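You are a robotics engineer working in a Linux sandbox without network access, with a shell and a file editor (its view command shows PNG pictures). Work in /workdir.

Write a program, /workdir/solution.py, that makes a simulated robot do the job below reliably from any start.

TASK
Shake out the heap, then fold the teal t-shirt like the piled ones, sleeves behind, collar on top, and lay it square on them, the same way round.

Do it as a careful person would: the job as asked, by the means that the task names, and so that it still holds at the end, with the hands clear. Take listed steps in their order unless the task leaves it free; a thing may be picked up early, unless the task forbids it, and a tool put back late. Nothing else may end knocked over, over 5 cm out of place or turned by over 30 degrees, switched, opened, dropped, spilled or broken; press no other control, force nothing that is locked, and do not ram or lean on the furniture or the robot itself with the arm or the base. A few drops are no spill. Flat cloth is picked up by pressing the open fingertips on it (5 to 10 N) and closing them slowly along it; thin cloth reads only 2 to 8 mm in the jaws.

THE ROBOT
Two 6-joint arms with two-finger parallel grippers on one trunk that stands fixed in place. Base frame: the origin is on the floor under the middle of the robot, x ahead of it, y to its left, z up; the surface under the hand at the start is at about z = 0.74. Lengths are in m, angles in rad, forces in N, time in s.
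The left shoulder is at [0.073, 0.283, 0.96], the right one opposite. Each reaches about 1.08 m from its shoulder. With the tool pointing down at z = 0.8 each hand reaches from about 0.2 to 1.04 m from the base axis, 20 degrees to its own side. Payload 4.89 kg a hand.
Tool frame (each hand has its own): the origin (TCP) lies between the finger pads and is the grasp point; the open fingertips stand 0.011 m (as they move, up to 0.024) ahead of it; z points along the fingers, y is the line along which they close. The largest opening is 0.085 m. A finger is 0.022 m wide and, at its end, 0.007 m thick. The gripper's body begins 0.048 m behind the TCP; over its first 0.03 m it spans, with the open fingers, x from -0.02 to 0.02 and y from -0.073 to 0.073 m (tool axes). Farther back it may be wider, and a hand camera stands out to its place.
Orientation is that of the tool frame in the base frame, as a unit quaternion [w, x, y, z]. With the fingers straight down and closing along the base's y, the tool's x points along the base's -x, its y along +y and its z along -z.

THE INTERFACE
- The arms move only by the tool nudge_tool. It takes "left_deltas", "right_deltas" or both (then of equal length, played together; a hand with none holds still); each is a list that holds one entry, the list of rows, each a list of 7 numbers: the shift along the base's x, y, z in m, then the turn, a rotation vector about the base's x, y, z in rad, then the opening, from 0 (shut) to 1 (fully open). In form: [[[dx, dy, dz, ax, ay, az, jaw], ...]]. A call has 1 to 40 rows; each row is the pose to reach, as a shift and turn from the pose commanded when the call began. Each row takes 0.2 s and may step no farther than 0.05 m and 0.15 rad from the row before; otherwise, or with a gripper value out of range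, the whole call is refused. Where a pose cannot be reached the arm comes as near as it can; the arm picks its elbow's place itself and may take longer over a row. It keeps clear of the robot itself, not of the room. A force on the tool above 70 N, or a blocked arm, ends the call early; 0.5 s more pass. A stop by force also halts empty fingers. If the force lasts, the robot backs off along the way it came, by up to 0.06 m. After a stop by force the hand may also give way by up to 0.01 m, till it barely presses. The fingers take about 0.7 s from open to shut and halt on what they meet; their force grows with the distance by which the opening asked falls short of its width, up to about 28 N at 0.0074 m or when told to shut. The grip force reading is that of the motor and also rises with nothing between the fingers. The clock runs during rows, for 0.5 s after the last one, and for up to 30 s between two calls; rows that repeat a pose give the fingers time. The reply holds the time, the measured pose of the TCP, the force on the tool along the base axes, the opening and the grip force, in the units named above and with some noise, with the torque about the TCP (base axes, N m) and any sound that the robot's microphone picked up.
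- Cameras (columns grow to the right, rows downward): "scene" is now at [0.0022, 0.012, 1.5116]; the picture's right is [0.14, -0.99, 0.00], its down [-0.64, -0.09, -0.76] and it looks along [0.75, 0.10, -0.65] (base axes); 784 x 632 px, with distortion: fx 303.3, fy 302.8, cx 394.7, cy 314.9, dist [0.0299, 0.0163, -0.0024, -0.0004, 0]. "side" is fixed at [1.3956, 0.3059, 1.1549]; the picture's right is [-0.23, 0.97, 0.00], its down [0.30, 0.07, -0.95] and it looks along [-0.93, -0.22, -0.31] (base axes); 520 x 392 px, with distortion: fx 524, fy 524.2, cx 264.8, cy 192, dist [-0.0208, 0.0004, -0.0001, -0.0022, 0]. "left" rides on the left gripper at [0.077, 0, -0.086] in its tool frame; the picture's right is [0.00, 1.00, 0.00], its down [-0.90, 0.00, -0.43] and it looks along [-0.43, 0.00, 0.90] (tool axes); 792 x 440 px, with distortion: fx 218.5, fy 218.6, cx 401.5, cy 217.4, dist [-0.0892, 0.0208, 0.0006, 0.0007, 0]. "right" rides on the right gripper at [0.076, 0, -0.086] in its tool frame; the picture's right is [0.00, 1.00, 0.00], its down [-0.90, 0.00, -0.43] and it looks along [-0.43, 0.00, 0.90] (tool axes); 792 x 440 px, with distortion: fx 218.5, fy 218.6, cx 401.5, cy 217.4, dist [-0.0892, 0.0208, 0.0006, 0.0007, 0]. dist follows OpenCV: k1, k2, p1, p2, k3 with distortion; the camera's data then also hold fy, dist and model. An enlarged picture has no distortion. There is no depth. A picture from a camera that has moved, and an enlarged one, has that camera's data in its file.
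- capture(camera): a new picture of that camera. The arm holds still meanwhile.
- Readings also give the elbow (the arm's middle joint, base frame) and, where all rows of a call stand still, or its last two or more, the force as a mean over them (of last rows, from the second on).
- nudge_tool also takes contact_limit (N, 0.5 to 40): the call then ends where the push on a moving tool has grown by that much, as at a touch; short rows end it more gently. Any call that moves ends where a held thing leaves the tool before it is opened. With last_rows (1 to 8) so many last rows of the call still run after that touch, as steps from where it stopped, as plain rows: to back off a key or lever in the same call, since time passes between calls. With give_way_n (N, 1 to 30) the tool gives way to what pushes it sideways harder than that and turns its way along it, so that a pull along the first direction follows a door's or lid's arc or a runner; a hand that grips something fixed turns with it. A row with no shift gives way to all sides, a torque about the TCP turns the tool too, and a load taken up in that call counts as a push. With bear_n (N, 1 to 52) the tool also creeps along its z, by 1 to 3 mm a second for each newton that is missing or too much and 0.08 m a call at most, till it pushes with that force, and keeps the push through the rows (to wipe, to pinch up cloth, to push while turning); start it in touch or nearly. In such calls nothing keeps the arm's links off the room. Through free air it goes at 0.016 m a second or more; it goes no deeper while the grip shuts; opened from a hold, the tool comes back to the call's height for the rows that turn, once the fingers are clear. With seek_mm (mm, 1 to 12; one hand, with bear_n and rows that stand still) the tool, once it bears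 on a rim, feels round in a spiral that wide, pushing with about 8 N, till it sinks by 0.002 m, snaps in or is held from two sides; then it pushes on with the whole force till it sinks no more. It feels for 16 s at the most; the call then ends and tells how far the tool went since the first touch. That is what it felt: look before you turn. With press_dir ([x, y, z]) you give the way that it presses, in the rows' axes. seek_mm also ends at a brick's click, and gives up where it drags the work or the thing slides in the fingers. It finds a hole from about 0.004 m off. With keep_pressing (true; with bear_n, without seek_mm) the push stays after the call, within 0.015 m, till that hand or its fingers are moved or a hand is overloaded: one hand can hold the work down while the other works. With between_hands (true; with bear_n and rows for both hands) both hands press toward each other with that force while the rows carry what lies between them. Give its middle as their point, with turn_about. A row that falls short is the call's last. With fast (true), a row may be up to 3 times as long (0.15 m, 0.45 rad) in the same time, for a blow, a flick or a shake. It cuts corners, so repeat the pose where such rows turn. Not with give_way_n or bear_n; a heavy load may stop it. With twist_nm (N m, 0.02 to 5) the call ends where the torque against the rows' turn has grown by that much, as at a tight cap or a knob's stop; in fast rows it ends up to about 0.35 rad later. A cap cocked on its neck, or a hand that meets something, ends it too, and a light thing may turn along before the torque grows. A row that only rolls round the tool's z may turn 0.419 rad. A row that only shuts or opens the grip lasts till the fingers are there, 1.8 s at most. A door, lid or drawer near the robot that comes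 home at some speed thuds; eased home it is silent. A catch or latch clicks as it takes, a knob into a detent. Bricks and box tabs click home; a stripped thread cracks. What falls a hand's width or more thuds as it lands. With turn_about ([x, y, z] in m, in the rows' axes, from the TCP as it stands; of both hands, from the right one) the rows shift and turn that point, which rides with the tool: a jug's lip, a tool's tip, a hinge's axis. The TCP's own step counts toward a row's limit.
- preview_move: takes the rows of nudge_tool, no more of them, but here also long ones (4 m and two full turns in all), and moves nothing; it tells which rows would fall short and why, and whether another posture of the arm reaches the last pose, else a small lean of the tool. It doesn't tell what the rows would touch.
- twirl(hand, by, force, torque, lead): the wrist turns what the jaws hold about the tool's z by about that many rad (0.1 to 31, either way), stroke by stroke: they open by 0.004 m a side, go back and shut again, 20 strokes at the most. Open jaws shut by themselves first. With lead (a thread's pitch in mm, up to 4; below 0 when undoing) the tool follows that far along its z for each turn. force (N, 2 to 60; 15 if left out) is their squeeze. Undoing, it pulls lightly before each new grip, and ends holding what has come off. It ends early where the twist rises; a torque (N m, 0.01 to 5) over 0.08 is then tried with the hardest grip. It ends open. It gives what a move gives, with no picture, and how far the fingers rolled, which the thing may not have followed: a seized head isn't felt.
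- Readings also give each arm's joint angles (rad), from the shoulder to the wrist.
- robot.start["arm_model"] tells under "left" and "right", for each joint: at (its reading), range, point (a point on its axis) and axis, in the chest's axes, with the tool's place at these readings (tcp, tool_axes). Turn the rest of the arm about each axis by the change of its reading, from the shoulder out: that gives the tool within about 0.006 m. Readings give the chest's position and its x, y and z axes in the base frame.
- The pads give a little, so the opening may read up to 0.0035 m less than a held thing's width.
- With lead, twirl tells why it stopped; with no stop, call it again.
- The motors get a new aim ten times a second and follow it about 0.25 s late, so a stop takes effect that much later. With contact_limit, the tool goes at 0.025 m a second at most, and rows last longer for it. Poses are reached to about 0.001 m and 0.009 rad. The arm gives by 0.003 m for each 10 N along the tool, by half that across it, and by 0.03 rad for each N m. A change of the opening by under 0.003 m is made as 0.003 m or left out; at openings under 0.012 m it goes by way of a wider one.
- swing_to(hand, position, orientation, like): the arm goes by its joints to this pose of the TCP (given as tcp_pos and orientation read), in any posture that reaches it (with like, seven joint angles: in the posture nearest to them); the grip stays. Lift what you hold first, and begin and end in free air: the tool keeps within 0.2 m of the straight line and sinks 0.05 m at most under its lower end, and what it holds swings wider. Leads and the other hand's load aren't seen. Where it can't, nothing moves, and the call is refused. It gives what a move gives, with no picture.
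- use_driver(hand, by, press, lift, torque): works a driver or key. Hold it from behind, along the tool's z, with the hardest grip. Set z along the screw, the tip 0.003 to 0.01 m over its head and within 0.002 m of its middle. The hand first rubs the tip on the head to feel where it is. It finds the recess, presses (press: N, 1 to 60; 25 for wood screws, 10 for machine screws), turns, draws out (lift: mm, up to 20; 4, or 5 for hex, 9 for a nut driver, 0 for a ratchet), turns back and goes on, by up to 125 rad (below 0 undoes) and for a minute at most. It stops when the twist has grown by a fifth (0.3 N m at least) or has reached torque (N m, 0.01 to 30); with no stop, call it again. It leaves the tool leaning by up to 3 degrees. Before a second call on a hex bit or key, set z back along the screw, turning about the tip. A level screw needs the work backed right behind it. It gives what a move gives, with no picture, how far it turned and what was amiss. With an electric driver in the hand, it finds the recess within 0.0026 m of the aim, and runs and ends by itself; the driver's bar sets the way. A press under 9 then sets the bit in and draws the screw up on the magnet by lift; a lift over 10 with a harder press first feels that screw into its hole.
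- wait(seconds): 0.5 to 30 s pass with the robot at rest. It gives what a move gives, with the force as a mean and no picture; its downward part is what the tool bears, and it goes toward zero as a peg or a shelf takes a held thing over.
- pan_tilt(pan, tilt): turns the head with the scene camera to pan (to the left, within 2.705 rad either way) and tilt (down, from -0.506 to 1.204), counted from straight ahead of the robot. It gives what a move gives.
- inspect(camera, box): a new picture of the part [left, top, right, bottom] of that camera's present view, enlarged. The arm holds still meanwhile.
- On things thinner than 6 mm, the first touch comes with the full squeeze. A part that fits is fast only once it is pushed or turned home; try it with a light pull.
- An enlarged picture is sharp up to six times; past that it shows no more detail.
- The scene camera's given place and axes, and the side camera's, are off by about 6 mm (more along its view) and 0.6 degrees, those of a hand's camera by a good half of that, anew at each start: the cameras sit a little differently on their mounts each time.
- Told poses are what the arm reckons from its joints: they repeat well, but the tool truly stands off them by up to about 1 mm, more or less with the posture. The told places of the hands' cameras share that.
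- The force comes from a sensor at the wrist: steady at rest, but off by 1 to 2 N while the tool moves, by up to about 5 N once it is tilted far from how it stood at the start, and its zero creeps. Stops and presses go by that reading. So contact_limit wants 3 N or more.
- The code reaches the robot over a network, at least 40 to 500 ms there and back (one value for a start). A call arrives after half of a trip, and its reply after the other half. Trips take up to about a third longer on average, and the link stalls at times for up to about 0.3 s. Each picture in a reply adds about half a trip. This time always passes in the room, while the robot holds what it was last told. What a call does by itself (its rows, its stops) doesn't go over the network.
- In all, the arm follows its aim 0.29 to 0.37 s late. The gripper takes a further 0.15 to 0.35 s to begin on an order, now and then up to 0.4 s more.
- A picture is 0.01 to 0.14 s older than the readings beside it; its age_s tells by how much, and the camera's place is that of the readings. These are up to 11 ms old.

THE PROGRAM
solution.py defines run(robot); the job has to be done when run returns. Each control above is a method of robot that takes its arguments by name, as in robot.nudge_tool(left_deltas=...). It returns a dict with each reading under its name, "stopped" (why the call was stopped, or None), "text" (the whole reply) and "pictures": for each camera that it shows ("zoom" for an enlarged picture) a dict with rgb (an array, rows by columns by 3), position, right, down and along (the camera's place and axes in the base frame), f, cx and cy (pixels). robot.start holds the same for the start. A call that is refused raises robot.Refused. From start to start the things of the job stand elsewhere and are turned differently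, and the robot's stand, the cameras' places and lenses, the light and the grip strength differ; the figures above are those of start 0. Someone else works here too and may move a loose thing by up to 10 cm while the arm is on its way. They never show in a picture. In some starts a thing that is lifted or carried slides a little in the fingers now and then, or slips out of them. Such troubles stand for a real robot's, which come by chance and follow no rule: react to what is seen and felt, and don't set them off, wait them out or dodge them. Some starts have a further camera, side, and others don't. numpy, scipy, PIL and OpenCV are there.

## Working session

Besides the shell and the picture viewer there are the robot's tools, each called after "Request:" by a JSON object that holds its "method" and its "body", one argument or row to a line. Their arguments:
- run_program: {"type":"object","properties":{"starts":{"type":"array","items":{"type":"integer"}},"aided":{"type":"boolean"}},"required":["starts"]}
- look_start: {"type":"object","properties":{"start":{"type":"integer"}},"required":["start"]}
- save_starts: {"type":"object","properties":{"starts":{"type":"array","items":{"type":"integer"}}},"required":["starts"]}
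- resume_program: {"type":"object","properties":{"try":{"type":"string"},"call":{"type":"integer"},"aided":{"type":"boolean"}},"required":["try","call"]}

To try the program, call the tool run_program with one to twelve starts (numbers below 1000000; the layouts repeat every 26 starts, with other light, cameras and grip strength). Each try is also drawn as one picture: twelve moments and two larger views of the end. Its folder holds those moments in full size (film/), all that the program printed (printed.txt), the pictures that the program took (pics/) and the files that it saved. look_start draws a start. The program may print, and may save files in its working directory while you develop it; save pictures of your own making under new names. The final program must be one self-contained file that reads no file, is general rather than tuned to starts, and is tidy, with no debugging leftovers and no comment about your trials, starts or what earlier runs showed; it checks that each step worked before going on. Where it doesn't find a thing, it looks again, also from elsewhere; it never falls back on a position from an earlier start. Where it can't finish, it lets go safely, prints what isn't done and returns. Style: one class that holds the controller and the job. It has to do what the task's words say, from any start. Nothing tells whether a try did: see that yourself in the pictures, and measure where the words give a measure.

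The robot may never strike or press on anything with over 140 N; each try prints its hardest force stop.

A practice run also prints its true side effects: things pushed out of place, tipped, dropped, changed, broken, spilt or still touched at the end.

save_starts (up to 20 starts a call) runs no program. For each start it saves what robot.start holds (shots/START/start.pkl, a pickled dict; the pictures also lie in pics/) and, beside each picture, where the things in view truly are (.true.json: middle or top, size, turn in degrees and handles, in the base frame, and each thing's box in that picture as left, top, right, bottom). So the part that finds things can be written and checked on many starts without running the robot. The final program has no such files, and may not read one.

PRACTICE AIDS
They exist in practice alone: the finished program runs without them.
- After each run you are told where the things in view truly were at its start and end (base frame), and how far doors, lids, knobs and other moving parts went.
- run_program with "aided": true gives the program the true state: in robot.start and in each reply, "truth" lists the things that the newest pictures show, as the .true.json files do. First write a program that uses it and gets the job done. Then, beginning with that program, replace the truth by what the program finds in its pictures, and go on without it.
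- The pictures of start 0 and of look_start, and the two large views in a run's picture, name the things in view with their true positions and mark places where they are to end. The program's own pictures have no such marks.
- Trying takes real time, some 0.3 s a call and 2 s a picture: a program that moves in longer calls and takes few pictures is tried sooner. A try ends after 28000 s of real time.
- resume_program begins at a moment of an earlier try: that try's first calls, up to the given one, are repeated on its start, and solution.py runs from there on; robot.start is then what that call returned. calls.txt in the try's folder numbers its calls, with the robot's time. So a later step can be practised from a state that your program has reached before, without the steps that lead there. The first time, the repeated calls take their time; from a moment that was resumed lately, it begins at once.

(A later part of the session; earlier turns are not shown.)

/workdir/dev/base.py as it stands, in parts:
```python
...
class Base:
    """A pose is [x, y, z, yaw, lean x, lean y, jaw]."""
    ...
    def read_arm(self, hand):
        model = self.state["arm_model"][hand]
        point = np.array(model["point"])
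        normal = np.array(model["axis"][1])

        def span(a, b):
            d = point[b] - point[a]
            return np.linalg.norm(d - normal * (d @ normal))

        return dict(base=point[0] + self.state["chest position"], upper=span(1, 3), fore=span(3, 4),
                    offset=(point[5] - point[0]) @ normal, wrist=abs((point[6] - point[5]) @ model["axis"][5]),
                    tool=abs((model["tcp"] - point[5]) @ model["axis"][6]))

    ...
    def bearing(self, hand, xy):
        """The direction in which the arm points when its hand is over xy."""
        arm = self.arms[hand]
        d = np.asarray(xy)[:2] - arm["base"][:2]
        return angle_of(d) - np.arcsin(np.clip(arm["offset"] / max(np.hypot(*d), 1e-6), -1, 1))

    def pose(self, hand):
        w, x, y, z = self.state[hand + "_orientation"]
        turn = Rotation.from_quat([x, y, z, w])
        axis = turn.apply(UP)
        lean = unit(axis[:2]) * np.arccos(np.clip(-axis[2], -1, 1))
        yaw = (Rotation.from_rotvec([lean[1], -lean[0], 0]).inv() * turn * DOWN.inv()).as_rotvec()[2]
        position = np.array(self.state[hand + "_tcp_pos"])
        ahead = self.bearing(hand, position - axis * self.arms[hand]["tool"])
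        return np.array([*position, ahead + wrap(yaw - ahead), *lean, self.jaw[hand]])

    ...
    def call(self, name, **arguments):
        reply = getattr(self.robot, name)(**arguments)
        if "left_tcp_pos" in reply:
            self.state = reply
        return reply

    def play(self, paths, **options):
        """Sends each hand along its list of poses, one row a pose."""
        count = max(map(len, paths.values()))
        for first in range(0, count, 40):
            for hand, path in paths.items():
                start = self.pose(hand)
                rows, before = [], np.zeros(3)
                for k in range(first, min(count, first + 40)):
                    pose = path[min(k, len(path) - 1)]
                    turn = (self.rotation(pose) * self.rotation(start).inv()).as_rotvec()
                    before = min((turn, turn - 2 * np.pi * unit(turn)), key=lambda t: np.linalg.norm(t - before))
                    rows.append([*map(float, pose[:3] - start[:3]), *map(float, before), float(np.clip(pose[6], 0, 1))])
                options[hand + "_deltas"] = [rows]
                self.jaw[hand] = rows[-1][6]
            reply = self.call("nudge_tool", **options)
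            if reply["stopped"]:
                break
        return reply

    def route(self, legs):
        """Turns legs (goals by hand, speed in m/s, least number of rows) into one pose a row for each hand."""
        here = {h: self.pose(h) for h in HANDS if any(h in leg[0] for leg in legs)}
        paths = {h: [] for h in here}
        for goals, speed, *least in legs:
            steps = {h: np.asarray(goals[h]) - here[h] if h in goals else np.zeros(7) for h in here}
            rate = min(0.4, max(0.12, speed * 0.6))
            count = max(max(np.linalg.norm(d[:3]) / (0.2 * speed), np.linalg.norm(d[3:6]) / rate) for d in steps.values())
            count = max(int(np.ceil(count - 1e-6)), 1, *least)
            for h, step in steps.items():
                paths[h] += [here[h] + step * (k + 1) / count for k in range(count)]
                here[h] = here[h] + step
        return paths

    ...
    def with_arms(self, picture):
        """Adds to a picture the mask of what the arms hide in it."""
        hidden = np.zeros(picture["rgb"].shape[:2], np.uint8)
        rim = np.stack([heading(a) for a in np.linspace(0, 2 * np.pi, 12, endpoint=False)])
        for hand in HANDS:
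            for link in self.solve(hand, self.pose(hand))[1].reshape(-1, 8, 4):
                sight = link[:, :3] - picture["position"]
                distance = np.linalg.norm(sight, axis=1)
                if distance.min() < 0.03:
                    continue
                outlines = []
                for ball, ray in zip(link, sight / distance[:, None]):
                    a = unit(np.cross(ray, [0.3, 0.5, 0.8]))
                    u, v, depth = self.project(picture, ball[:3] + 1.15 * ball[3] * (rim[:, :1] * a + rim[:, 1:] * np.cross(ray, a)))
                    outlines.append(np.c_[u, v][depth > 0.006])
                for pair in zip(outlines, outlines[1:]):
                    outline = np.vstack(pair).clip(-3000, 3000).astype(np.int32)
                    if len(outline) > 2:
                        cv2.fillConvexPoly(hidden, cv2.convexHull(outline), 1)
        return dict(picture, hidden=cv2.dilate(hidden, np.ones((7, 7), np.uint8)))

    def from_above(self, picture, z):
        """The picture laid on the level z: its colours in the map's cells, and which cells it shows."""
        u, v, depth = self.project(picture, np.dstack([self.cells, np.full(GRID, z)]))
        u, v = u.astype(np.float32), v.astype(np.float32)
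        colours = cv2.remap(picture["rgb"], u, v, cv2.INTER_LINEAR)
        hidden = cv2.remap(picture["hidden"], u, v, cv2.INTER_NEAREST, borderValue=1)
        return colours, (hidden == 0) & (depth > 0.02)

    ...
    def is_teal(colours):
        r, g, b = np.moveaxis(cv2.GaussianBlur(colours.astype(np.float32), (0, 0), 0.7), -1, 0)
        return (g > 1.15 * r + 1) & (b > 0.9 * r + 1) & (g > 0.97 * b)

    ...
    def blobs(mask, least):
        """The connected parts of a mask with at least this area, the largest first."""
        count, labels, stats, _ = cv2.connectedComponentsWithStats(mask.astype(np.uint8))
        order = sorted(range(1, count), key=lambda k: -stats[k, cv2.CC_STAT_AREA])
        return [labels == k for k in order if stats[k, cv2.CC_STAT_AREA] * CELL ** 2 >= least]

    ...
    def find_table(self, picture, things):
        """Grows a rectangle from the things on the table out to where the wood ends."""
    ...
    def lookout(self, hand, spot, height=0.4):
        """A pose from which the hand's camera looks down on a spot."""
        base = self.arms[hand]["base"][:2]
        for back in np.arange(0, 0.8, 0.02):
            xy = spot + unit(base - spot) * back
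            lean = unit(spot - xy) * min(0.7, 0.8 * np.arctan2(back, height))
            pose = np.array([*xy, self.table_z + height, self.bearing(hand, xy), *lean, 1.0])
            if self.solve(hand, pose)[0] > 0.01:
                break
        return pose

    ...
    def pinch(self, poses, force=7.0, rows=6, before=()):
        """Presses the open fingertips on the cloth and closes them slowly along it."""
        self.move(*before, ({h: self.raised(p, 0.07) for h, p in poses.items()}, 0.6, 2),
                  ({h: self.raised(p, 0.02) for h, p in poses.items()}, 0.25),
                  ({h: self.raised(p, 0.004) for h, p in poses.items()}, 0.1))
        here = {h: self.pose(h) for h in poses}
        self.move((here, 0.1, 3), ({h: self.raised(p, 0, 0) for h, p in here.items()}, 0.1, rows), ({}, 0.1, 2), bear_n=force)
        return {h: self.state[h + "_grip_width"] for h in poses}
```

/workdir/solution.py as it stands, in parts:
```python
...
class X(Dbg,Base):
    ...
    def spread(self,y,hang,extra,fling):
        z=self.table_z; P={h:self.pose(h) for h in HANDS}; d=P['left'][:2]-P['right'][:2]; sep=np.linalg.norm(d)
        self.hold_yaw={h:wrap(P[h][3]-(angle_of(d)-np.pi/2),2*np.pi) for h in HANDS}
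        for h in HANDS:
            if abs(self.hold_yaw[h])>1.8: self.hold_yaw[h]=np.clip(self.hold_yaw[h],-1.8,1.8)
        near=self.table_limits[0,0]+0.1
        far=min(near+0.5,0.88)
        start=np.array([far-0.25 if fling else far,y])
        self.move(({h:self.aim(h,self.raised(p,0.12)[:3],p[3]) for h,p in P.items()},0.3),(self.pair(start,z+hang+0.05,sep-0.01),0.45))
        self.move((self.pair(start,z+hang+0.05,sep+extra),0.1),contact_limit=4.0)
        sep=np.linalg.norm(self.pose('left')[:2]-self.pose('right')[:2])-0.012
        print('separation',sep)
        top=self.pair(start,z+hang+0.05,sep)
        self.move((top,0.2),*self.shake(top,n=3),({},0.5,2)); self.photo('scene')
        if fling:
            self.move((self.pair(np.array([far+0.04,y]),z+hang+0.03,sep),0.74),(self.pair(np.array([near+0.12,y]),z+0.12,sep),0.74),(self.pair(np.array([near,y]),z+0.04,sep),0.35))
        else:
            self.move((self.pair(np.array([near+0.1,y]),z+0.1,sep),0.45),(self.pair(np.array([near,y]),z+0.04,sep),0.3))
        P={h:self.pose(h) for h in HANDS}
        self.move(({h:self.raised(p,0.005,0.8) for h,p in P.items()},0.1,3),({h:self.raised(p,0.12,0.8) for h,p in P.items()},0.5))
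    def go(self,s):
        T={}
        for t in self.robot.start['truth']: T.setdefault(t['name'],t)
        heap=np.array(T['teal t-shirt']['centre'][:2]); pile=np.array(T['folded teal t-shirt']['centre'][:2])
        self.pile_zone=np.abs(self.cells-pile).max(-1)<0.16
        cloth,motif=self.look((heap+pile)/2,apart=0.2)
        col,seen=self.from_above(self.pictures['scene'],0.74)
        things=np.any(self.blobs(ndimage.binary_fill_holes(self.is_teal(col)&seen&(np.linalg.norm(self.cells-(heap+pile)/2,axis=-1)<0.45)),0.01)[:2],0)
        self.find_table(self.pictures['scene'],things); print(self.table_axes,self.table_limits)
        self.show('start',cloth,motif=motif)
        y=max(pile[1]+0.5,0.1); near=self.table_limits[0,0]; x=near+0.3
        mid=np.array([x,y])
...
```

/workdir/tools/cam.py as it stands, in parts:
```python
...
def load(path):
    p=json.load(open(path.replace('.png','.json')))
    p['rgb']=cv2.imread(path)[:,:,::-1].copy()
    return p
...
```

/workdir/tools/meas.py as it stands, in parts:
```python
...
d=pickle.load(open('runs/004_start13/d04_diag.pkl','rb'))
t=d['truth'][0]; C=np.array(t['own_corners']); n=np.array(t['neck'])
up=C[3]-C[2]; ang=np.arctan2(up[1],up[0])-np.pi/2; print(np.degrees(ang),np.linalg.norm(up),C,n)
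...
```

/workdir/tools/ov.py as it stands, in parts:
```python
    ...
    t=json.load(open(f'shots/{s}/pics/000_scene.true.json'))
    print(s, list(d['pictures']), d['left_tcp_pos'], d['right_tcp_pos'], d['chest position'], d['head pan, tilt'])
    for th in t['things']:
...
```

View /workdir/view/a.png

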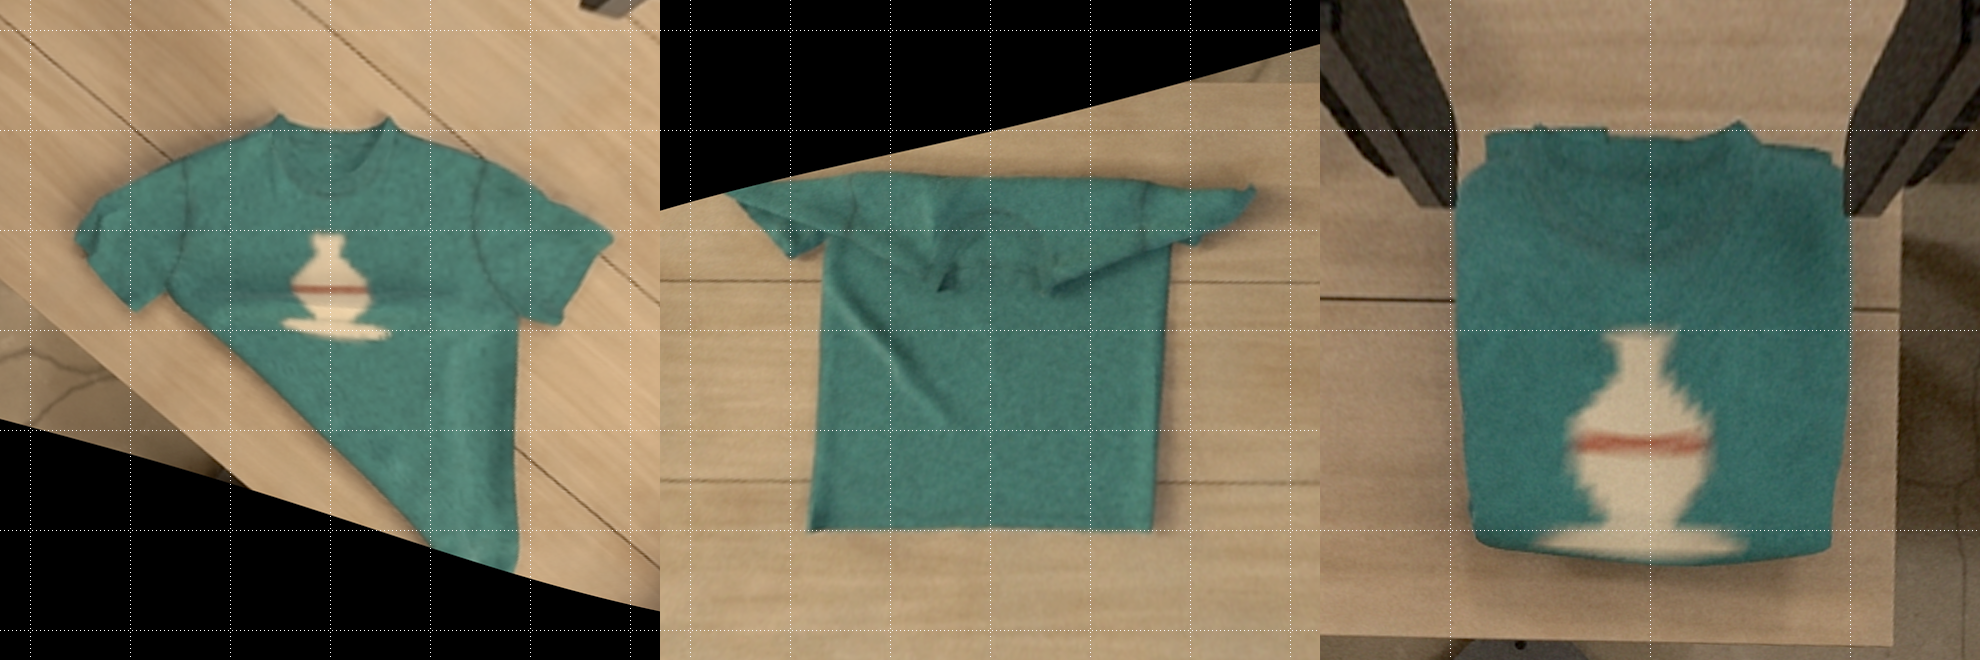

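```bash
cd /workdir; cat > tools/layouts.py <<'E'
import sys,pickle,json; sys.path.insert(0,'/workdir/dev')
from base import *
class R: pass
L={}
for s in range(26):
    r=R(); r.start=pickle.load(open(f'shots/{s}/start.pkl','rb')); b=Base(r)
    p=b.with_arms(r.start['pictures']['scene']); col,seen=b.from_above(p,0.74)
    b.find_table(p,np.any(b.blobs(ndimage.binary_fill_holes(b.is_teal(col)&seen),0.01)[:2],0))
    t=json.load(open(f'shots/{s}/pics/000_scene.true.json'))['things']
    L[s]=dict(axes=b.table_axes,limits=b.table_limits,pile=np.array(t[1]['centre'][:2]),yaw=np.radians(t[1]['yaw']),heap=np.array(t[0]['centre'][:2]))
pickle.dump(L,open('dev/layouts.pkl','wb'))
E
python3 tools/layouts.py; cat > tools/feas.py <<'E'
import pickle,numpy as np,cv2
L=pickle.load(open('dev/layouts.pkl','rb'))
half=np.array([(0,0),(0.055,0.012),(0.15,-0.032),(0.21,-0.07),(0.272,-0.108),(0.222,-0.19),(0.175,-0.175),(0.173,-0.24),(0.173,-0.31),(0.173,-0.38),(0.172,-0.45),(0.086,-0.45),(0,-0.45)])+[0,0.22]
out=np.vstack([half,half[::-1]*[-1,1]])
B=np.array([[0.06,0.42],[0.06,-0.42]])
ims=[]
for s,l in L.items():
    X,Y=np.meshgrid(np.arange(0.4,1.1,0.01),np.arange(-0.8,0.9,0.01),indexing='ij'); C=np.stack([X.ravel(),Y.ravel()],1)
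    res=[]
    for g in([(0.25,-0.11),(0.155,-0.435),(0.09,-0.04)],[(0.18,-0.09),(0.155,-0.435),(0.09,-0.04)]):
        g=np.array(g)+[0,0.22]; G=np.vstack([g,g*[-1,1]]); best=(9,)
        for th in np.radians(np.arange(0,360,5)):
            R=np.array([[np.cos(th),np.sin(th)],[-np.sin(th),np.cos(th)]])
            P=C[:,None]+out@R; loc=P@l['axes'].T; tm=np.minimum(loc-l['limits'][:,0],l['limits'][:,1]-loc).min((-1,-2))
            a=l['yaw']; q=np.abs((P-l['pile'])@np.array([[np.cos(a),np.sin(a)],[-np.sin(a),np.cos(a)]]).T)-[0.112,0.126]
            pm=np.linalg.norm(np.maximum(q,0),axis=-1).min(1)
            ok=(tm>0.01)&(pm>0.02)&(np.linalg.norm(C-l['pile'],axis=1)>0.25)
            r=np.linalg.norm((C[:,None]+G@R)[:,:,None]-B,axis=-1).min(-1).max(1); r[~ok]=9
            i=r.argmin()
            if r[i]<best[0]: best=(r[i],C[i],th,P[i])
        res.append(best)
    print(s,[(round(b[0],2),b[1].round(2).tolist(),int(np.degrees(b[2]))) for b in res])
    if s in(0,1,5,6,9,11,17,23):
        im=np.zeros((420,480,3),np.uint8); px=lambda p:np.int32(np.c_[(1-np.atleast_2d(p)[:,1])*240,(1.5-np.atleast_2d(p)[:,0])*240])
        lim=l['limits']; cv2.fillPoly(im,[px(np.array([[lim[0,i],lim[1,j]] for i,j in((0,0),(0,1),(1,1),(1,0))])@l['axes'])],(60,90,120))
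        a=l['yaw']; cv2.fillPoly(im,[px(l['pile']+np.array([[1,1],[1,-1],[-1,-1],[-1,1]])*[0.107,0.122]@np.array([[np.cos(a),np.sin(a)],[-np.sin(a),np.cos(a)]]))],(120,120,0))
        for b in B:
            for r in(0.91,1.0): cv2.circle(im,tuple(px(b)[0]),int(r*240),(200,200,200),1)
        cv2.polylines(im,[px(res[0][3])],True,(0,255,0),2); cv2.putText(im,str(s),(5,20),0,.7,(255,255,255),2); ims.append(im)
cv2.imwrite('view/a.png',np.vstack([np.hstack(ims[:4]),np.hstack(ims[4:])]))
E
python3 tools/feas.py
```

```text
0 [(np.float64(0.82), [0.7, 0.42], 270), (np.float64(0.82), [0.7, 0.42], 270)]
1 [(np.float64(0.98), [0.78, 0.12], 235), (np.float64(0.97), [0.81, 0.13], 165)]
2 [(np.float64(0.68), [0.55, 0.42], 270), (np.float64(0.68), [0.55, 0.42], 270)]
3 [(np.float64(0.68), [0.55, 0.42], 270), (np.float64(0.68), [0.55, 0.42], 270)]
4 [(np.float64(0.79), [0.66, 0.42], 270), (np.float64(0.79), [0.66, 0.42], 270)]
5 [(np.float64(0.67), [0.54, 0.45], 270), (np.float64(0.67), [0.54, 0.45], 270)]
6 [(np.float64(1.02), [0.83, 0.24], 230), (np.float64(0.99), [0.83, 0.24], 230)]
7 [(np.float64(0.73), [0.6, 0.42], 270), (np.float64(0.73), [0.6, 0.42], 270)]
8 [(np.float64(0.79), [0.66, 0.42], 270), (np.float64(0.79), [0.66, 0.42], 270)]
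9 [(np.float64(0.89), [0.77, 0.42], 270), (np.float64(0.89), [0.77, 0.42], 270)]
10 [(np.float64(0.72), [0.59, 0.42], 270), (np.float64(0.72), [0.59, 0.42], 270)]
11 [(np.float64(1.02), [0.85, 0.24], 235), (np.float64(1.01), [0.85, 0.24], 235)]
12 [(np.float64(0.69), [0.56, 0.42], 270), (np.float64(0.69), [0.56, 0.42], 270)]
13 [(np.float64(0.68), [0.55, 0.42], 270), (np.float64(0.68), [0.55, 0.42], 270)]
14 [(np.float64(0.73), [0.6, 0.42], 270), (np.float64(0.73), [0.6, 0.42], 270)]
15 [(np.float64(0.73), [0.6, 0.42], 270), (np.float64(0.73), [0.6, 0.42], 270)]
16 [(np.float64(0.79), [0.66, 0.42], 270), (np.float64(0.79), [0.66, 0.42], 270)]
17 [(np.float64(1.06), [0.87, 0.29], 14), (np.float64(1.04), [0.88, 0.3], 230)]
18 [(np.float64(0.72), [0.59, 0.42], 270), (np.float64(0.72), [0.59, 0.42], 270)]
19 [(np.float64(0.76), [0.63, 0.42], 270), (np.float64(0.76), [0.63, 0.42], 270)]
20 [(np.float64(0.73), [0.6, 0.42], 270), (np.float64(0.73), [0.6, 0.42], 270)]
21 [(np.float64(0.73), [0.6, 0.42], 270), (np.float64(0.73), [0.6, 0.42], 270)]
22 [(np.float64(0.7), [0.57, 0.42], 270), (np.float64(0.7), [0.57, 0.42], 270)]
23 [(np.float64(0.68), [0.53, -0.55], 265), (np.float64(0.68), [0.53, -0.55], 265)]
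24 [(np.float64(0.69), [0.56, 0.42], 270), (np.float64(0.69), [0.56, 0.42], 270)]
25 [(np.float64(0.77), [0.64, 0.42], 270), (np.float64(0.77), [0.64, 0.42], 270)]
```

View /workdir/view/a.png

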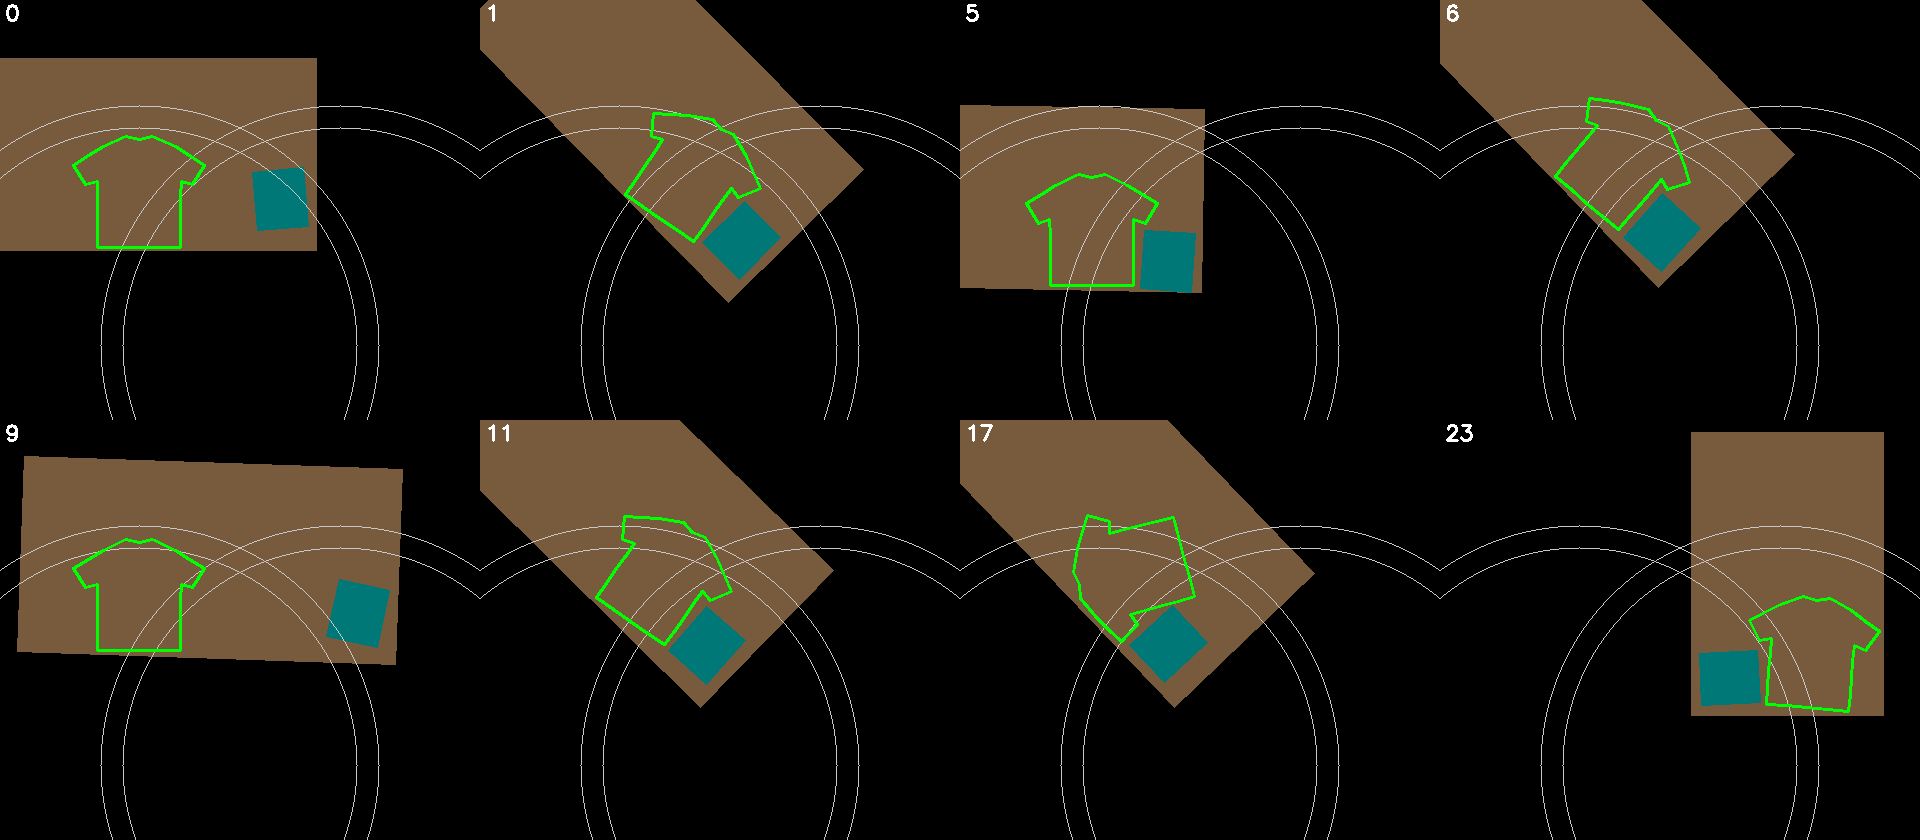

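```bash
cd /workdir; cp dev/base.py dev/base_old.py; cat > dev/core.py <<'E'
"""Shakes out a heaped t-shirt, folds it like the piled ones and lays it on them."""

import cv2
import numpy as np
from scipy import ndimage, optimize
from scipy.spatial.transform import Rotation

HANDS = ("left", "right")
OTHER = {"left": "right", "right": "left"}
SIDE = {"left": 1, "right": -1}
UP = np.array([0.0, 0.0, 1.0])
DOWN = Rotation.from_quat([0, 1, 0, 0])

# The map of the table: size of a cell, place of the first cell, number of cells along x and y.
CELL = 0.0025
ORIGIN = np.array([0.1, -1.1])
GRID = (540, 900)

# The flat t-shirt, from the middle of its neck: x to the side, y toward the collar.
SLEEVE = np.array([0.272, -0.108])
HEM = np.array([0.172, -0.45])
HALF_OUTLINE = np.array([(0, 0), (0.04, 0.002), (0.055, 0.012), (0.072, -0.003), (0.15, -0.032), SLEEVE,
                         (0.222, -0.19), (0.175, -0.175), HEM, (0, HEM[1])])
OUTLINE = np.vstack([HALF_OUTLINE, HALF_OUTLINE[-2:0:-1] * [-1, 1]])
PRINT = np.array([0.0, -0.165])
MIDDLE = np.array([0.0, -0.2])


def unit(v):
    v = np.asarray(v, float)
    return v / max(np.linalg.norm(v), 1e-9)


def heading(a):
    return np.array([np.cos(a), np.sin(a)])


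def angle_of(v):
    return np.arctan2(v[1], v[0])


def across(v):
    return np.array([-v[1], v[0]])


def axes_at(a):
    return np.array([heading(a), across(heading(a))])


def wrap(a, period=2 * np.pi):
    return (a + period / 2) % period - period / 2


def norm(v):
    return np.linalg.norm(v, axis=-1)


class ShirtFolder:
    """A pose is [x, y, z, yaw, lean x, lean y, jaw]; the lean is the fingers' tilt from straight down."""

    P = dict(jaw=0.55, force=7.0, rows=5, wiggle=0.001, lean2=0.6, lean3=0.6, reverse=0.0, single=False, top=0.232)

    def __init__(self, robot):
        self.robot = robot
        self.state = robot.start
        self.table_z = 0.74
        self.jaw = {h: 1.0 for h in HANDS}
        self.arms = {h: self.read_arm(h) for h in HANDS}
        self.cells = np.stack(np.meshgrid(*map(np.arange, GRID), indexing="ij"), -1) * CELL + ORIGIN
        self.pattern = self.signed_distance(self.fill(OUTLINE + self.cells[GRID[0] // 2, GRID[1] // 2]))
        self.pictures = {}
        self.pile = None

    def note(self, *a, **k):
        pass

    # ------------------------------------------------------------------ the arms

    def read_arm(self, hand):
        model = self.state["arm_model"][hand]
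        point = np.array(model["point"])
        normal = np.array(model["axis"][1])

        def span(a, b):
            d = point[b] - point[a]
            return norm(d - normal * (d @ normal))

        return dict(base=point[0] + self.state["chest position"], upper=span(1, 3), fore=span(3, 4),
                    offset=(point[5] - point[0]) @ normal, wrist=abs((point[6] - point[5]) @ model["axis"][5]),
                    tool=abs((model["tcp"] - point[5]) @ model["axis"][6]))

    @staticmethod
    def rotation(pose):
        return Rotation.from_rotvec([pose[5], -pose[4], 0]) * Rotation.from_rotvec([0, 0, pose[3]]) * DOWN

    def bearing(self, hand, xy):
        """The direction in which the arm points when its hand is over xy."""
        arm = self.arms[hand]
        d = np.asarray(xy)[:2] - arm["base"][:2]
        return angle_of(d) - np.arcsin(np.clip(arm["offset"] / max(norm(d), 1e-6), -1, 1))

    def pose(self, hand):
        w, x, y, z = self.state[hand + "_orientation"]
        turn = Rotation.from_quat([x, y, z, w])
        axis = turn.apply(UP)
        lean = unit(axis[:2]) * np.arccos(np.clip(-axis[2], -1, 1))
        yaw = (Rotation.from_rotvec([lean[1], -lean[0], 0]).inv() * turn * DOWN.inv()).as_rotvec()[2]
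        position = np.array(self.state[hand + "_tcp_pos"])
        ahead = self.bearing(hand, position - axis * self.arms[hand]["tool"])
        return np.array([*position, ahead + wrap(yaw - ahead), *lean, self.jaw[hand]])

    def solve(self, hand, pose):
        """The reach to spare at a pose (below 0 if there is none), and balls that fill the arm's links."""
        arm = self.arms[hand]
        tx, ty, tz = self.rotation(pose).as_matrix().T
        tcp, base, upper, fore = pose[:3], arm["base"], arm["upper"], arm["fore"]
        flange = tcp - arm["tool"] * tz
        ahead = self.bearing(hand, flange)
        radial = np.append(heading(ahead), 0)
        normal = np.array([-radial[1], radial[0], 0])
        side = normal * arm["offset"]
        link = unit(np.cross(tz, normal))
        wrist = flange - arm["wrist"] * link - side
        out, high = (wrist - base) @ radial, (wrist - base)[2]
        length = np.hypot(out, high)
        bend = np.arccos(np.clip((upper ** 2 + length ** 2 - fore ** 2) / (2 * upper * length), -1, 1))
        rise = np.arctan2(high, out) + bend
        elbow = base + upper * (np.cos(rise) * radial + np.sin(rise) * UP)
        roll = np.arctan2(np.cross(link, tx) @ tz, -link @ tx)
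        spare = min(upper + fore - 0.012 - length, out - 0.12, 0.92 - abs(tz @ normal),
                    2.98 - max(abs(roll), abs(pose[3] - ahead)))
        spread = (0.03 + 0.025 * pose[6]) * ty
        tips = (0.004 + 0.0425 * pose[6]) * ty
        links = [(base, base + 1.25 * side, 0.07), (base + side, elbow + side, 0.062),
                 (elbow + 1.25 * side, elbow, 0.07), (elbow, wrist, 0.052),
                 (wrist - 0.1 * side, wrist + side, 0.05), (wrist + side - 0.02 * link, flange, 0.05),
                 (flange - 0.015 * tz, tcp - 0.088 * tz, 0.044),
                 (tcp - 0.08 * tz, tcp + 0.077 * tx - 0.086 * tz, 0.025)]
        for sign in (1, -1):
            links += [(tcp - 0.1 * tz + 0.4 * sign * spread, tcp - 0.05 * tz + sign * spread, 0.024),
                      (tcp - 0.04 * tz + sign * tips, tcp + 0.005 * tz + sign * tips, 0.014)]
        a, b, radius = map(np.array, zip(*links))
        centres = a[:, None] + np.linspace(0, 1, 8)[:, None] * (b - a)[:, None]
        return spare, np.c_[centres.reshape(-1, 3), np.repeat(radius, 8)]

    def clearance(self, poses):
        """The gap between the two arms; a hand without a pose is taken where it is."""
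        a, b = (self.solve(h, poses[h] if h in poses else self.pose(h))[1] for h in HANDS)
        return (norm(a[:, None, :3] - b[None, :, :3]) - a[:, None, 3] - b[None, :, 3]).min()

    def aim(self, hand, xy, height, yaw=None, lean=(0, 0), jaw=None):
        """A pose at a height over the table, leaning outward by as much more as the arm's reach needs."""
        ahead = self.bearing(hand, xy)
        yaw = ahead if yaw is None else np.clip(yaw, ahead - 2.85, ahead + 2.85)
        outward = unit(xy - self.arms[hand]["base"][:2])
        jaw = self.jaw[hand] if jaw is None else jaw
        best = None
        for more in np.arange(0, min(1.35, 0.6 + 4 * height) - outward @ lean, 0.05).tolist() or [0]:
            pose = np.array([*xy, self.table_z + height, yaw, *(lean + outward * more), jaw])
            spare = self.solve(hand, pose)[0]
            if spare > 0.005:
                return pose
            if best is None or spare > best[0] + 1e-3:
                best = spare, pose
        return best[1]

    @staticmethod
    def raised(pose, by, jaw=None):
        return np.array([pose[0], pose[1], pose[2] + by, *pose[3:6], pose[6] if jaw is None else jaw])

    # -------------------------------------------------------------------- moving

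    def call(self, name, **arguments):
        reply = getattr(self.robot, name)(**arguments)
        if "left_tcp_pos" in reply:
            self.state = reply
        return reply

    def route(self, legs):
        """Turns legs (goals by hand, speed in m/s, least number of rows) into one pose a row for each hand."""
        here = {h: self.pose(h) for h in HANDS if any(h in leg[0] for leg in legs)}
        paths = {h: [] for h in here}
        for goals, speed, *least in legs:
            steps = {h: goals[h] - here[h] if h in goals else np.zeros(7) for h in here}
            rate = np.clip(speed * 0.56, 0.12, 0.38)
            rows = max(max(norm(d[:3]) / (0.2 * speed), norm(d[3:6]) / rate) for d in steps.values())
            rows = max(int(np.ceil(rows - 1e-6)), 1, *least)
            for h, step in steps.items():
                paths[h] += [here[h] + step * (k + 1) / rows for k in range(rows)]
                here[h] = here[h] + step
        return paths

    def move(self, *legs, **options):
        """Plays the legs; raises RuntimeError if the robot stops them, unless a touch was asked for."""
        if any(leg[1] > 0.22 for leg in legs):
            options["fast"] = True
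        paths = self.route(legs)
        for first in range(0, max(map(len, paths.values())), 40):
            for hand, path in paths.items():
                start = self.pose(hand)
                rows, turn = [], np.zeros(3)
                for pose in path[first:first + 40]:
                    short = (self.rotation(pose) * self.rotation(start).inv()).as_rotvec()
                    turn = min((short, short - 2 * np.pi * unit(short)), key=lambda t: norm(t - turn))
                    rows.append(np.r_[pose[:3] - start[:3], turn, np.clip(pose[6], 0, 1)].tolist())
                options[hand + "_deltas"] = [rows]
                self.jaw[hand] = rows[-1][6]
            reply = self.call("nudge_tool", **options)
            if reply["stopped"]:
                if "contact_limit" not in options:
                    raise RuntimeError(reply["stopped"])
                break
        return reply

    # ------------------------------------------------------------------- the map

    @staticmethod
    def to_cell(xy):
        return (np.asarray(xy)[..., :2] - ORIGIN) / CELL

    def sample(self, layer, xy):
        i, j = np.moveaxis(np.round(self.to_cell(xy)).astype(int), -1, 0)
        return layer[i.clip(0, GRID[0] - 1), j.clip(0, GRID[1] - 1)]

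    def fill(self, polygon):
        mask = np.zeros(GRID, np.uint8)
        cv2.fillPoly(mask, [np.round(self.to_cell(polygon)[:, ::-1] * 8).astype(np.int32)], 1, shift=3)
        return mask > 0

    @staticmethod
    def distance_from(mask):
        return cv2.distanceTransform((~mask).astype(np.uint8), cv2.DIST_L2, 5) * CELL

    def signed_distance(self, mask):
        return self.distance_from(mask) - self.distance_from(~mask) + np.where(mask, CELL / 2, -CELL / 2)

    @staticmethod
    def morph(mask, operation, size):
        return cv2.morphologyEx(mask.astype(np.uint8), operation,
                                cv2.getStructuringElement(cv2.MORPH_ELLIPSE, (size, size))) > 0

    @staticmethod
    def blobs(mask, least):
        """The connected parts of a mask that have at least this area, holes filled, the largest first."""
        outlines = cv2.findContours(mask.astype(np.uint8), cv2.RETR_EXTERNAL, cv2.CHAIN_APPROX_NONE)[0]
        return [cv2.drawContours(np.zeros(GRID, np.uint8), [o], -1, 1, -1) > 0
                for o in sorted(outlines, key=cv2.contourArea, reverse=True) if cv2.contourArea(o) * CELL ** 2 >= least]

    @staticmethod
    def rim(mask):
        outlines = cv2.findContours(mask.astype(np.uint8), cv2.RETR_EXTERNAL, cv2.CHAIN_APPROX_NONE)[0]
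        return max(outlines, key=len)[:, 0, ::-1] * CELL + ORIGIN

    # -------------------------------------------------------------------- seeing

    @staticmethod
    def project(picture, points):
        d = points - picture["position"]
        depth = d @ picture["along"]
        safe = np.maximum(depth, 0.005)
        x, y = d @ picture["right"] / safe, d @ picture["down"] / safe
        k1, k2, p1, p2, k3 = picture.get("dist", np.zeros(5))
        r2 = np.minimum(x * x + y * y, 5.0)
        gain = 1 + r2 * (k1 + r2 * (k2 + r2 * k3))
        u = x * gain + 2 * p1 * x * y + p2 * (r2 + 2 * x * x)
        v = y * gain + 2 * p2 * x * y + p1 * (r2 + 2 * y * y)
        return picture["f"] * u + picture["cx"], picture.get("fy", picture["f"]) * v + picture["cy"], depth

    def photo(self, camera):
        return self.with_arms(self.call("capture", camera=camera)["pictures"][camera])

    def with_arms(self, picture):
        """Adds to a picture the mask of what the arms hide in it."""
        hidden = np.zeros(picture["rgb"].shape[:2], np.uint8)
        cos, sin = heading(np.linspace(0, 2 * np.pi, 12, endpoint=False))[..., None]
        balls = np.vstack([self.solve(h, self.pose(h))[1] for h in HANDS])
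        sight = balls[:, :3] - picture["position"]
        a = np.cross(sight, [0.3, 0.5, 0.8])
        b = np.cross(sight, a)
        rings = cos * (a / norm(a)[:, None])[:, None] + sin * (b / norm(b)[:, None])[:, None]
        spots = np.stack(self.project(picture, balls[:, None, :3] + 1.15 * balls[:, None, 3:] * rings), -1)
        for link, distance in zip(spots.reshape(-1, 8, 12, 3), norm(sight).reshape(-1, 8)):
            for k in range(7 if distance.min() > 0.03 else 0):
                outline = link[k:k + 2].reshape(-1, 3)
                outline = outline[outline[:, 2] > 0.006, :2].clip(-3000, 3000).astype(np.int32)
                if len(outline) > 2:
                    cv2.fillConvexPoly(hidden, cv2.convexHull(outline), 1)
        return dict(picture, hidden=cv2.dilate(hidden, np.ones((7, 7), np.uint8)))

    def from_above(self, picture, z):
        """The picture laid on the level z: its colours in the map's cells, and which cells it shows."""
        nodes = self.cells[::4, ::4] + 1.5 * CELL
        fields = self.project(picture, np.dstack([nodes, np.full(nodes.shape[:2], z)]))
        u, v, depth = (cv2.resize(f.astype(np.float32), GRID[::-1]) for f in fields)
        colours = cv2.remap(picture["rgb"], u, v, cv2.INTER_LINEAR)
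        hidden = cv2.remap(picture["hidden"], u, v, cv2.INTER_NEAREST, borderValue=1)
        return cv2.GaussianBlur(colours.astype(np.float32), (0, 0), 0.7), (hidden == 0) & (depth > 0.02)

    def colour_classes(self, colours, seen):
        """Teal cloth, and its print: red, or lighter and yellower than the wood round the cloth."""
        r, g, b = np.moveaxis(colours + 1, -1, 0)
        teal = seen & (g > 1.12 * r + 1) & (b > 0.85 * r + 1) & (g > 0.97 * b)
        gap = self.distance_from(self.morph(teal, cv2.MORPH_OPEN, 7))
        ring = seen & (gap > 0.05) & (gap < 0.12) & (r > 1.15 * g)
        if ring.sum() < 200:
            return teal, np.zeros(GRID, bool)
        wood = np.median(colours[ring], axis=0) + 1
        tint = g / r * wood[0] / wood[1]
        found = ((tint > 1.04) & (r > 1.05 * wood[0]) | (tint < 0.8) & (r > 0.6 * wood[0])) & seen & (gap < 0.06)
        return teal, self.morph(self.morph(found, cv2.MORPH_OPEN, 3), cv2.MORPH_DILATE, 5) & ~teal

    def chart(self, z):
        """Where the newest pictures show cloth on the level z, and where its print. The hands' cameras go first."""
        shown, bare, cloth, motif = (np.zeros(GRID, bool) for _ in range(4))
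        for camera, picture in self.pictures.items():
            colours, seen = self.from_above(picture, z)
            teal, cream = self.colour_classes(colours, seen)
            if camera == "scene":
                seen &= ~shown
            bare |= seen & ~teal & ~cream & (colours[..., 0] > 35)
            cloth |= seen & (teal | cream)
            motif |= seen & cream
            shown |= seen
        cloth = self.morph(self.morph(cloth & ~bare, cv2.MORPH_OPEN, 3), cv2.MORPH_CLOSE, 5)
        return cloth, motif, shown

    def lookout(self, hand, spot, height):
        """A pose from which the hand's camera looks down on a spot."""
        base = self.arms[hand]["base"][:2]
        spot = base + unit(spot - base) * max(norm(spot - base), 0.36)
        for back in np.arange(0, 1.0, 0.02):
            xy = spot + unit(base - spot) * back
            lean = unit(spot - xy) * min(0.7, 0.8 * np.arctan2(back, height))
            pose = np.array([*xy, self.table_z + height, self.bearing(hand, xy), *lean, 1.0])
            if self.solve(hand, pose)[0] > 0.01:
                break
        return pose

    def look(self, spot, hands=HANDS, before=(), apart=0.15, height=0.4):
        """Brings the free hands over a spot and takes pictures with their cameras and the head's."""
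        side = across(unit(spot))
        for more in np.arange(0, 0.5, 0.03):
            poses = {h: self.lookout(h, spot + side * SIDE[h] * (apart + more), height) for h in hands}
            if self.clearance(poses) > 0.05:
                break
        self.move(*before, (poses, 0.6))
        self.pictures = {camera: self.photo(camera) for camera in (*hands, "scene")}

    # ----------------------------------------------------------- table and pile

    def find_table(self, picture, things):
        """Grows a rectangle from the things on the table out to where the wood ends; maps the free wood."""
        colours, seen = self.from_above(picture, self.table_z)
        gap = self.distance_from(things)
        seen &= gap > 0.015
        tone = np.log(cv2.GaussianBlur(colours, (0, 0), 0.8) + 8)
        wood = np.median(tone[seen & (gap < 0.1)], axis=0)
        grey = tone.mean(-1)
        tint = np.abs(tone[..., 0] - tone[..., 1] - wood[0] + wood[1])
        near = self.morph(seen & (gap < 0.3), cv2.MORPH_ERODE, 7) & (np.abs(cv2.blur(grey, (9, 9)) - wood.mean()) < 0.4)
        slope = (cv2.Sobel(grey, cv2.CV_32F, 0, 1) + 1j * cv2.Sobel(grey, cv2.CV_32F, 1, 0))[near]
        axes = axes_at(np.angle(np.sum(np.minimum(np.abs(slope), 0.5) ** 2 * np.exp(4j * np.angle(slope)))) / 4)
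        middle = self.cells[things].mean(0) @ axes.T
        limits = np.array([middle - 0.15, middle + 0.15]).T
        other = (tint > 0.1) | (np.abs(grey - wood.mean()) > 0.55)
        for axis, end in [(0, 0), (0, 1), (1, 0), (1, 1)] * 3:
            out = middle[axis] + (2 * end - 1) * np.arange(0.0, 1.3, 0.005)
            along = np.linspace(limits[1 - axis, 0] + 0.02, limits[1 - axis, 1] - 0.02, 60)
            spots = out[:, None, None] * axes[axis] + along[None, :, None] * axes[1 - axis]
            inside = ((self.to_cell(spots) >= 0) & (self.to_cell(spots) < GRID)).all(-1)
            known = self.sample(seen, spots) & inside
            known = known[4:] & known[:-4]
            level = self.sample(grey, spots)
            change = (np.abs(level[4:] - level[:-4]) > 0.13) | self.sample(other, spots)[4:]
            edge = ((change & known).sum(1) > 0.6 * known.sum(1)) & (known.sum(1) >= 8)
            edge = ndimage.minimum_filter1d(edge, 3, origin=-1) | ~inside[4:].any(1)
            limits[axis, end] = out[np.argmax(edge) + 3] if edge.any() else out[-1]
        local = self.cells @ axes.T
        self.table = np.minimum(local - limits[:, 0], limits[:, 1] - local).min(-1)
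        self.clutter = self.morph(seen & (gap > 0.06) & (self.table > 0.02) & (tint > 0.2), cv2.MORPH_OPEN, 7)

    def box_of(self, mask, motif):
        """The rectangle round a folded shirt: its middle, width, length and the direction of its collar."""
        (y, x), _, degrees = cv2.minAreaRect((self.rim(mask)[:, ::-1] * 1000).astype(np.float32))
        away = np.array([x, y]) / 1000 - self.cells[motif].mean(0)
        turn = angle_of(away) + wrap(-np.radians(degrees) - angle_of(away), np.pi / 2)
        local = self.cells[mask] @ axes_at(turn).T
        low, high = np.percentile(local, [2, 98], axis=0)
        length, width = (high - low) / 0.96
        return dict(middle=(low + high) / 2 @ axes_at(turn), width=width, length=length, turn=turn,
                    filled=mask.sum() * CELL ** 2 / (width * length))

    def find_pile(self, z, near=None):
        """The well-filled teal rectangle with a print on it, on the level z."""
        cloth, motif, shown = self.chart(z)
        boxes = [self.box_of(b, motif & b) for b in self.blobs(cloth, 0.025) if (motif & b).sum() * CELL ** 2 > 0.002]
        boxes = [b for b in boxes if b["filled"] > 0.88 and 0.75 < b["width"] / b["length"] < 1.15 and b["length"] < 0.33
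                 and (near is None or norm(b["middle"] - near) < 0.16)]
        return dict(max(boxes, key=lambda b: b["filled"]), z=z) if boxes else None

    def level_of(self, middle, low, high):
        """The height at which the two hands' cameras agree best on the print near a place."""
        window = norm(self.cells - middle) < 0.12

        def mismatch(z):
            views = [self.from_above(self.pictures[h], z) for h in HANDS]
            both = window & views[0][1] & views[1][1]
            return -np.corrcoef(*(colours[both, 0] for colours, _ in views))[0, 1] if both.sum() > 500 else 1.0

        return optimize.minimize_scalar(mismatch, bounds=(low, high), method="bounded", options=dict(xatol=0.001)).x

    def outline_of(self, box, margin=0.0):
        corners = np.array([[1, 1], [1, -1], [-1, -1], [-1, 1]]) * (np.array([box["length"], box["width"]]) / 2 + margin)
        return box["middle"] + corners @ axes_at(box["turn"])

    def set_pile(self, pile):
        self.pile = pile
        self.off_pile = self.signed_distance(self.fill(self.outline_of(pile)))
        self.room = np.minimum(np.minimum(self.table, self.off_pile), self.distance_from(self.clutter) - 0.05)

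    def survey(self):
        """Finds the table, the pile and the heap."""
        start = self.with_arms(self.robot.start["pictures"]["scene"])
        teal = self.colour_classes(*self.from_above(start, self.table_z))[0] & (norm(self.cells) < 1.3)
        things = np.any(self.blobs(teal, 0.008)[:2], axis=0)
        spot = self.cells[things].mean(0)
        self.look(spot, apart=0.2)
        scene = self.pictures["scene"]
        teal = self.colour_classes(*self.from_above(scene, self.table_z))[0] & (norm(self.cells - spot) < 0.45)
        self.find_table(scene, things | np.any(self.blobs(teal, 0.004), axis=0))
        pile = self.find_pile(self.table_z + 0.035)
        self.note("survey")
        self.look(pile["middle"], apart=0.13, height=0.3)
        top = self.level_of(pile["middle"], self.table_z + 0.01, self.table_z + 0.12)
        self.set_pile(dict(self.find_pile(top - 0.008, pile["middle"]), top=top))
        self.note("pile", lines=[self.outline_of(self.pile)], text=self.pile)
        self.spot = self.cells[things & (self.off_pile > 0.05)].mean(0)

    # ----------------------------------------------------------------- the shirt

    def find_shirt(self):
        """The shirt on the table and its print, from the newest pictures."""
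        cloth, motif, shown = self.chart(self.table_z + 0.004)
        parts = self.blobs(cloth & (self.table > 0.004) & (self.off_pile > 0.012) & ~self.clutter, 0.004)
        if not parts:
            raise RuntimeError("the shirt is not in sight")
        self.spot = self.cells[parts[0]].mean(0)
        return parts[0], motif & self.morph(parts[0], cv2.MORPH_ERODE, 5)

    def off_pattern(self, local):
        """How far points, given in the shirt's own axes, lie outside its flat outline."""
        at = np.moveaxis(local / CELL + np.array(GRID) // 2, -1, 0)
        return ndimage.map_coordinates(self.pattern, at, order=1, mode="nearest")

    def fit(self, mask, motif):
        """Lays the flat outline over the shirt so that it covers it and explains most of its rim."""
        def some(points, count):
            return points[np.linspace(0, len(points) - 1, min(count, len(points))).astype(int)]

        printed = motif.sum() * CELL ** 2 > 0.0006
        rim, body = some(self.rim(mask), 120), some(self.cells[mask], 60)
        marks = some(self.cells[motif], 20 * printed)
        points = np.vstack([rim, body, marks])

        def misfit(places, blur):
            places = np.atleast_2d(places)
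            d = points - places[:, None, :2]
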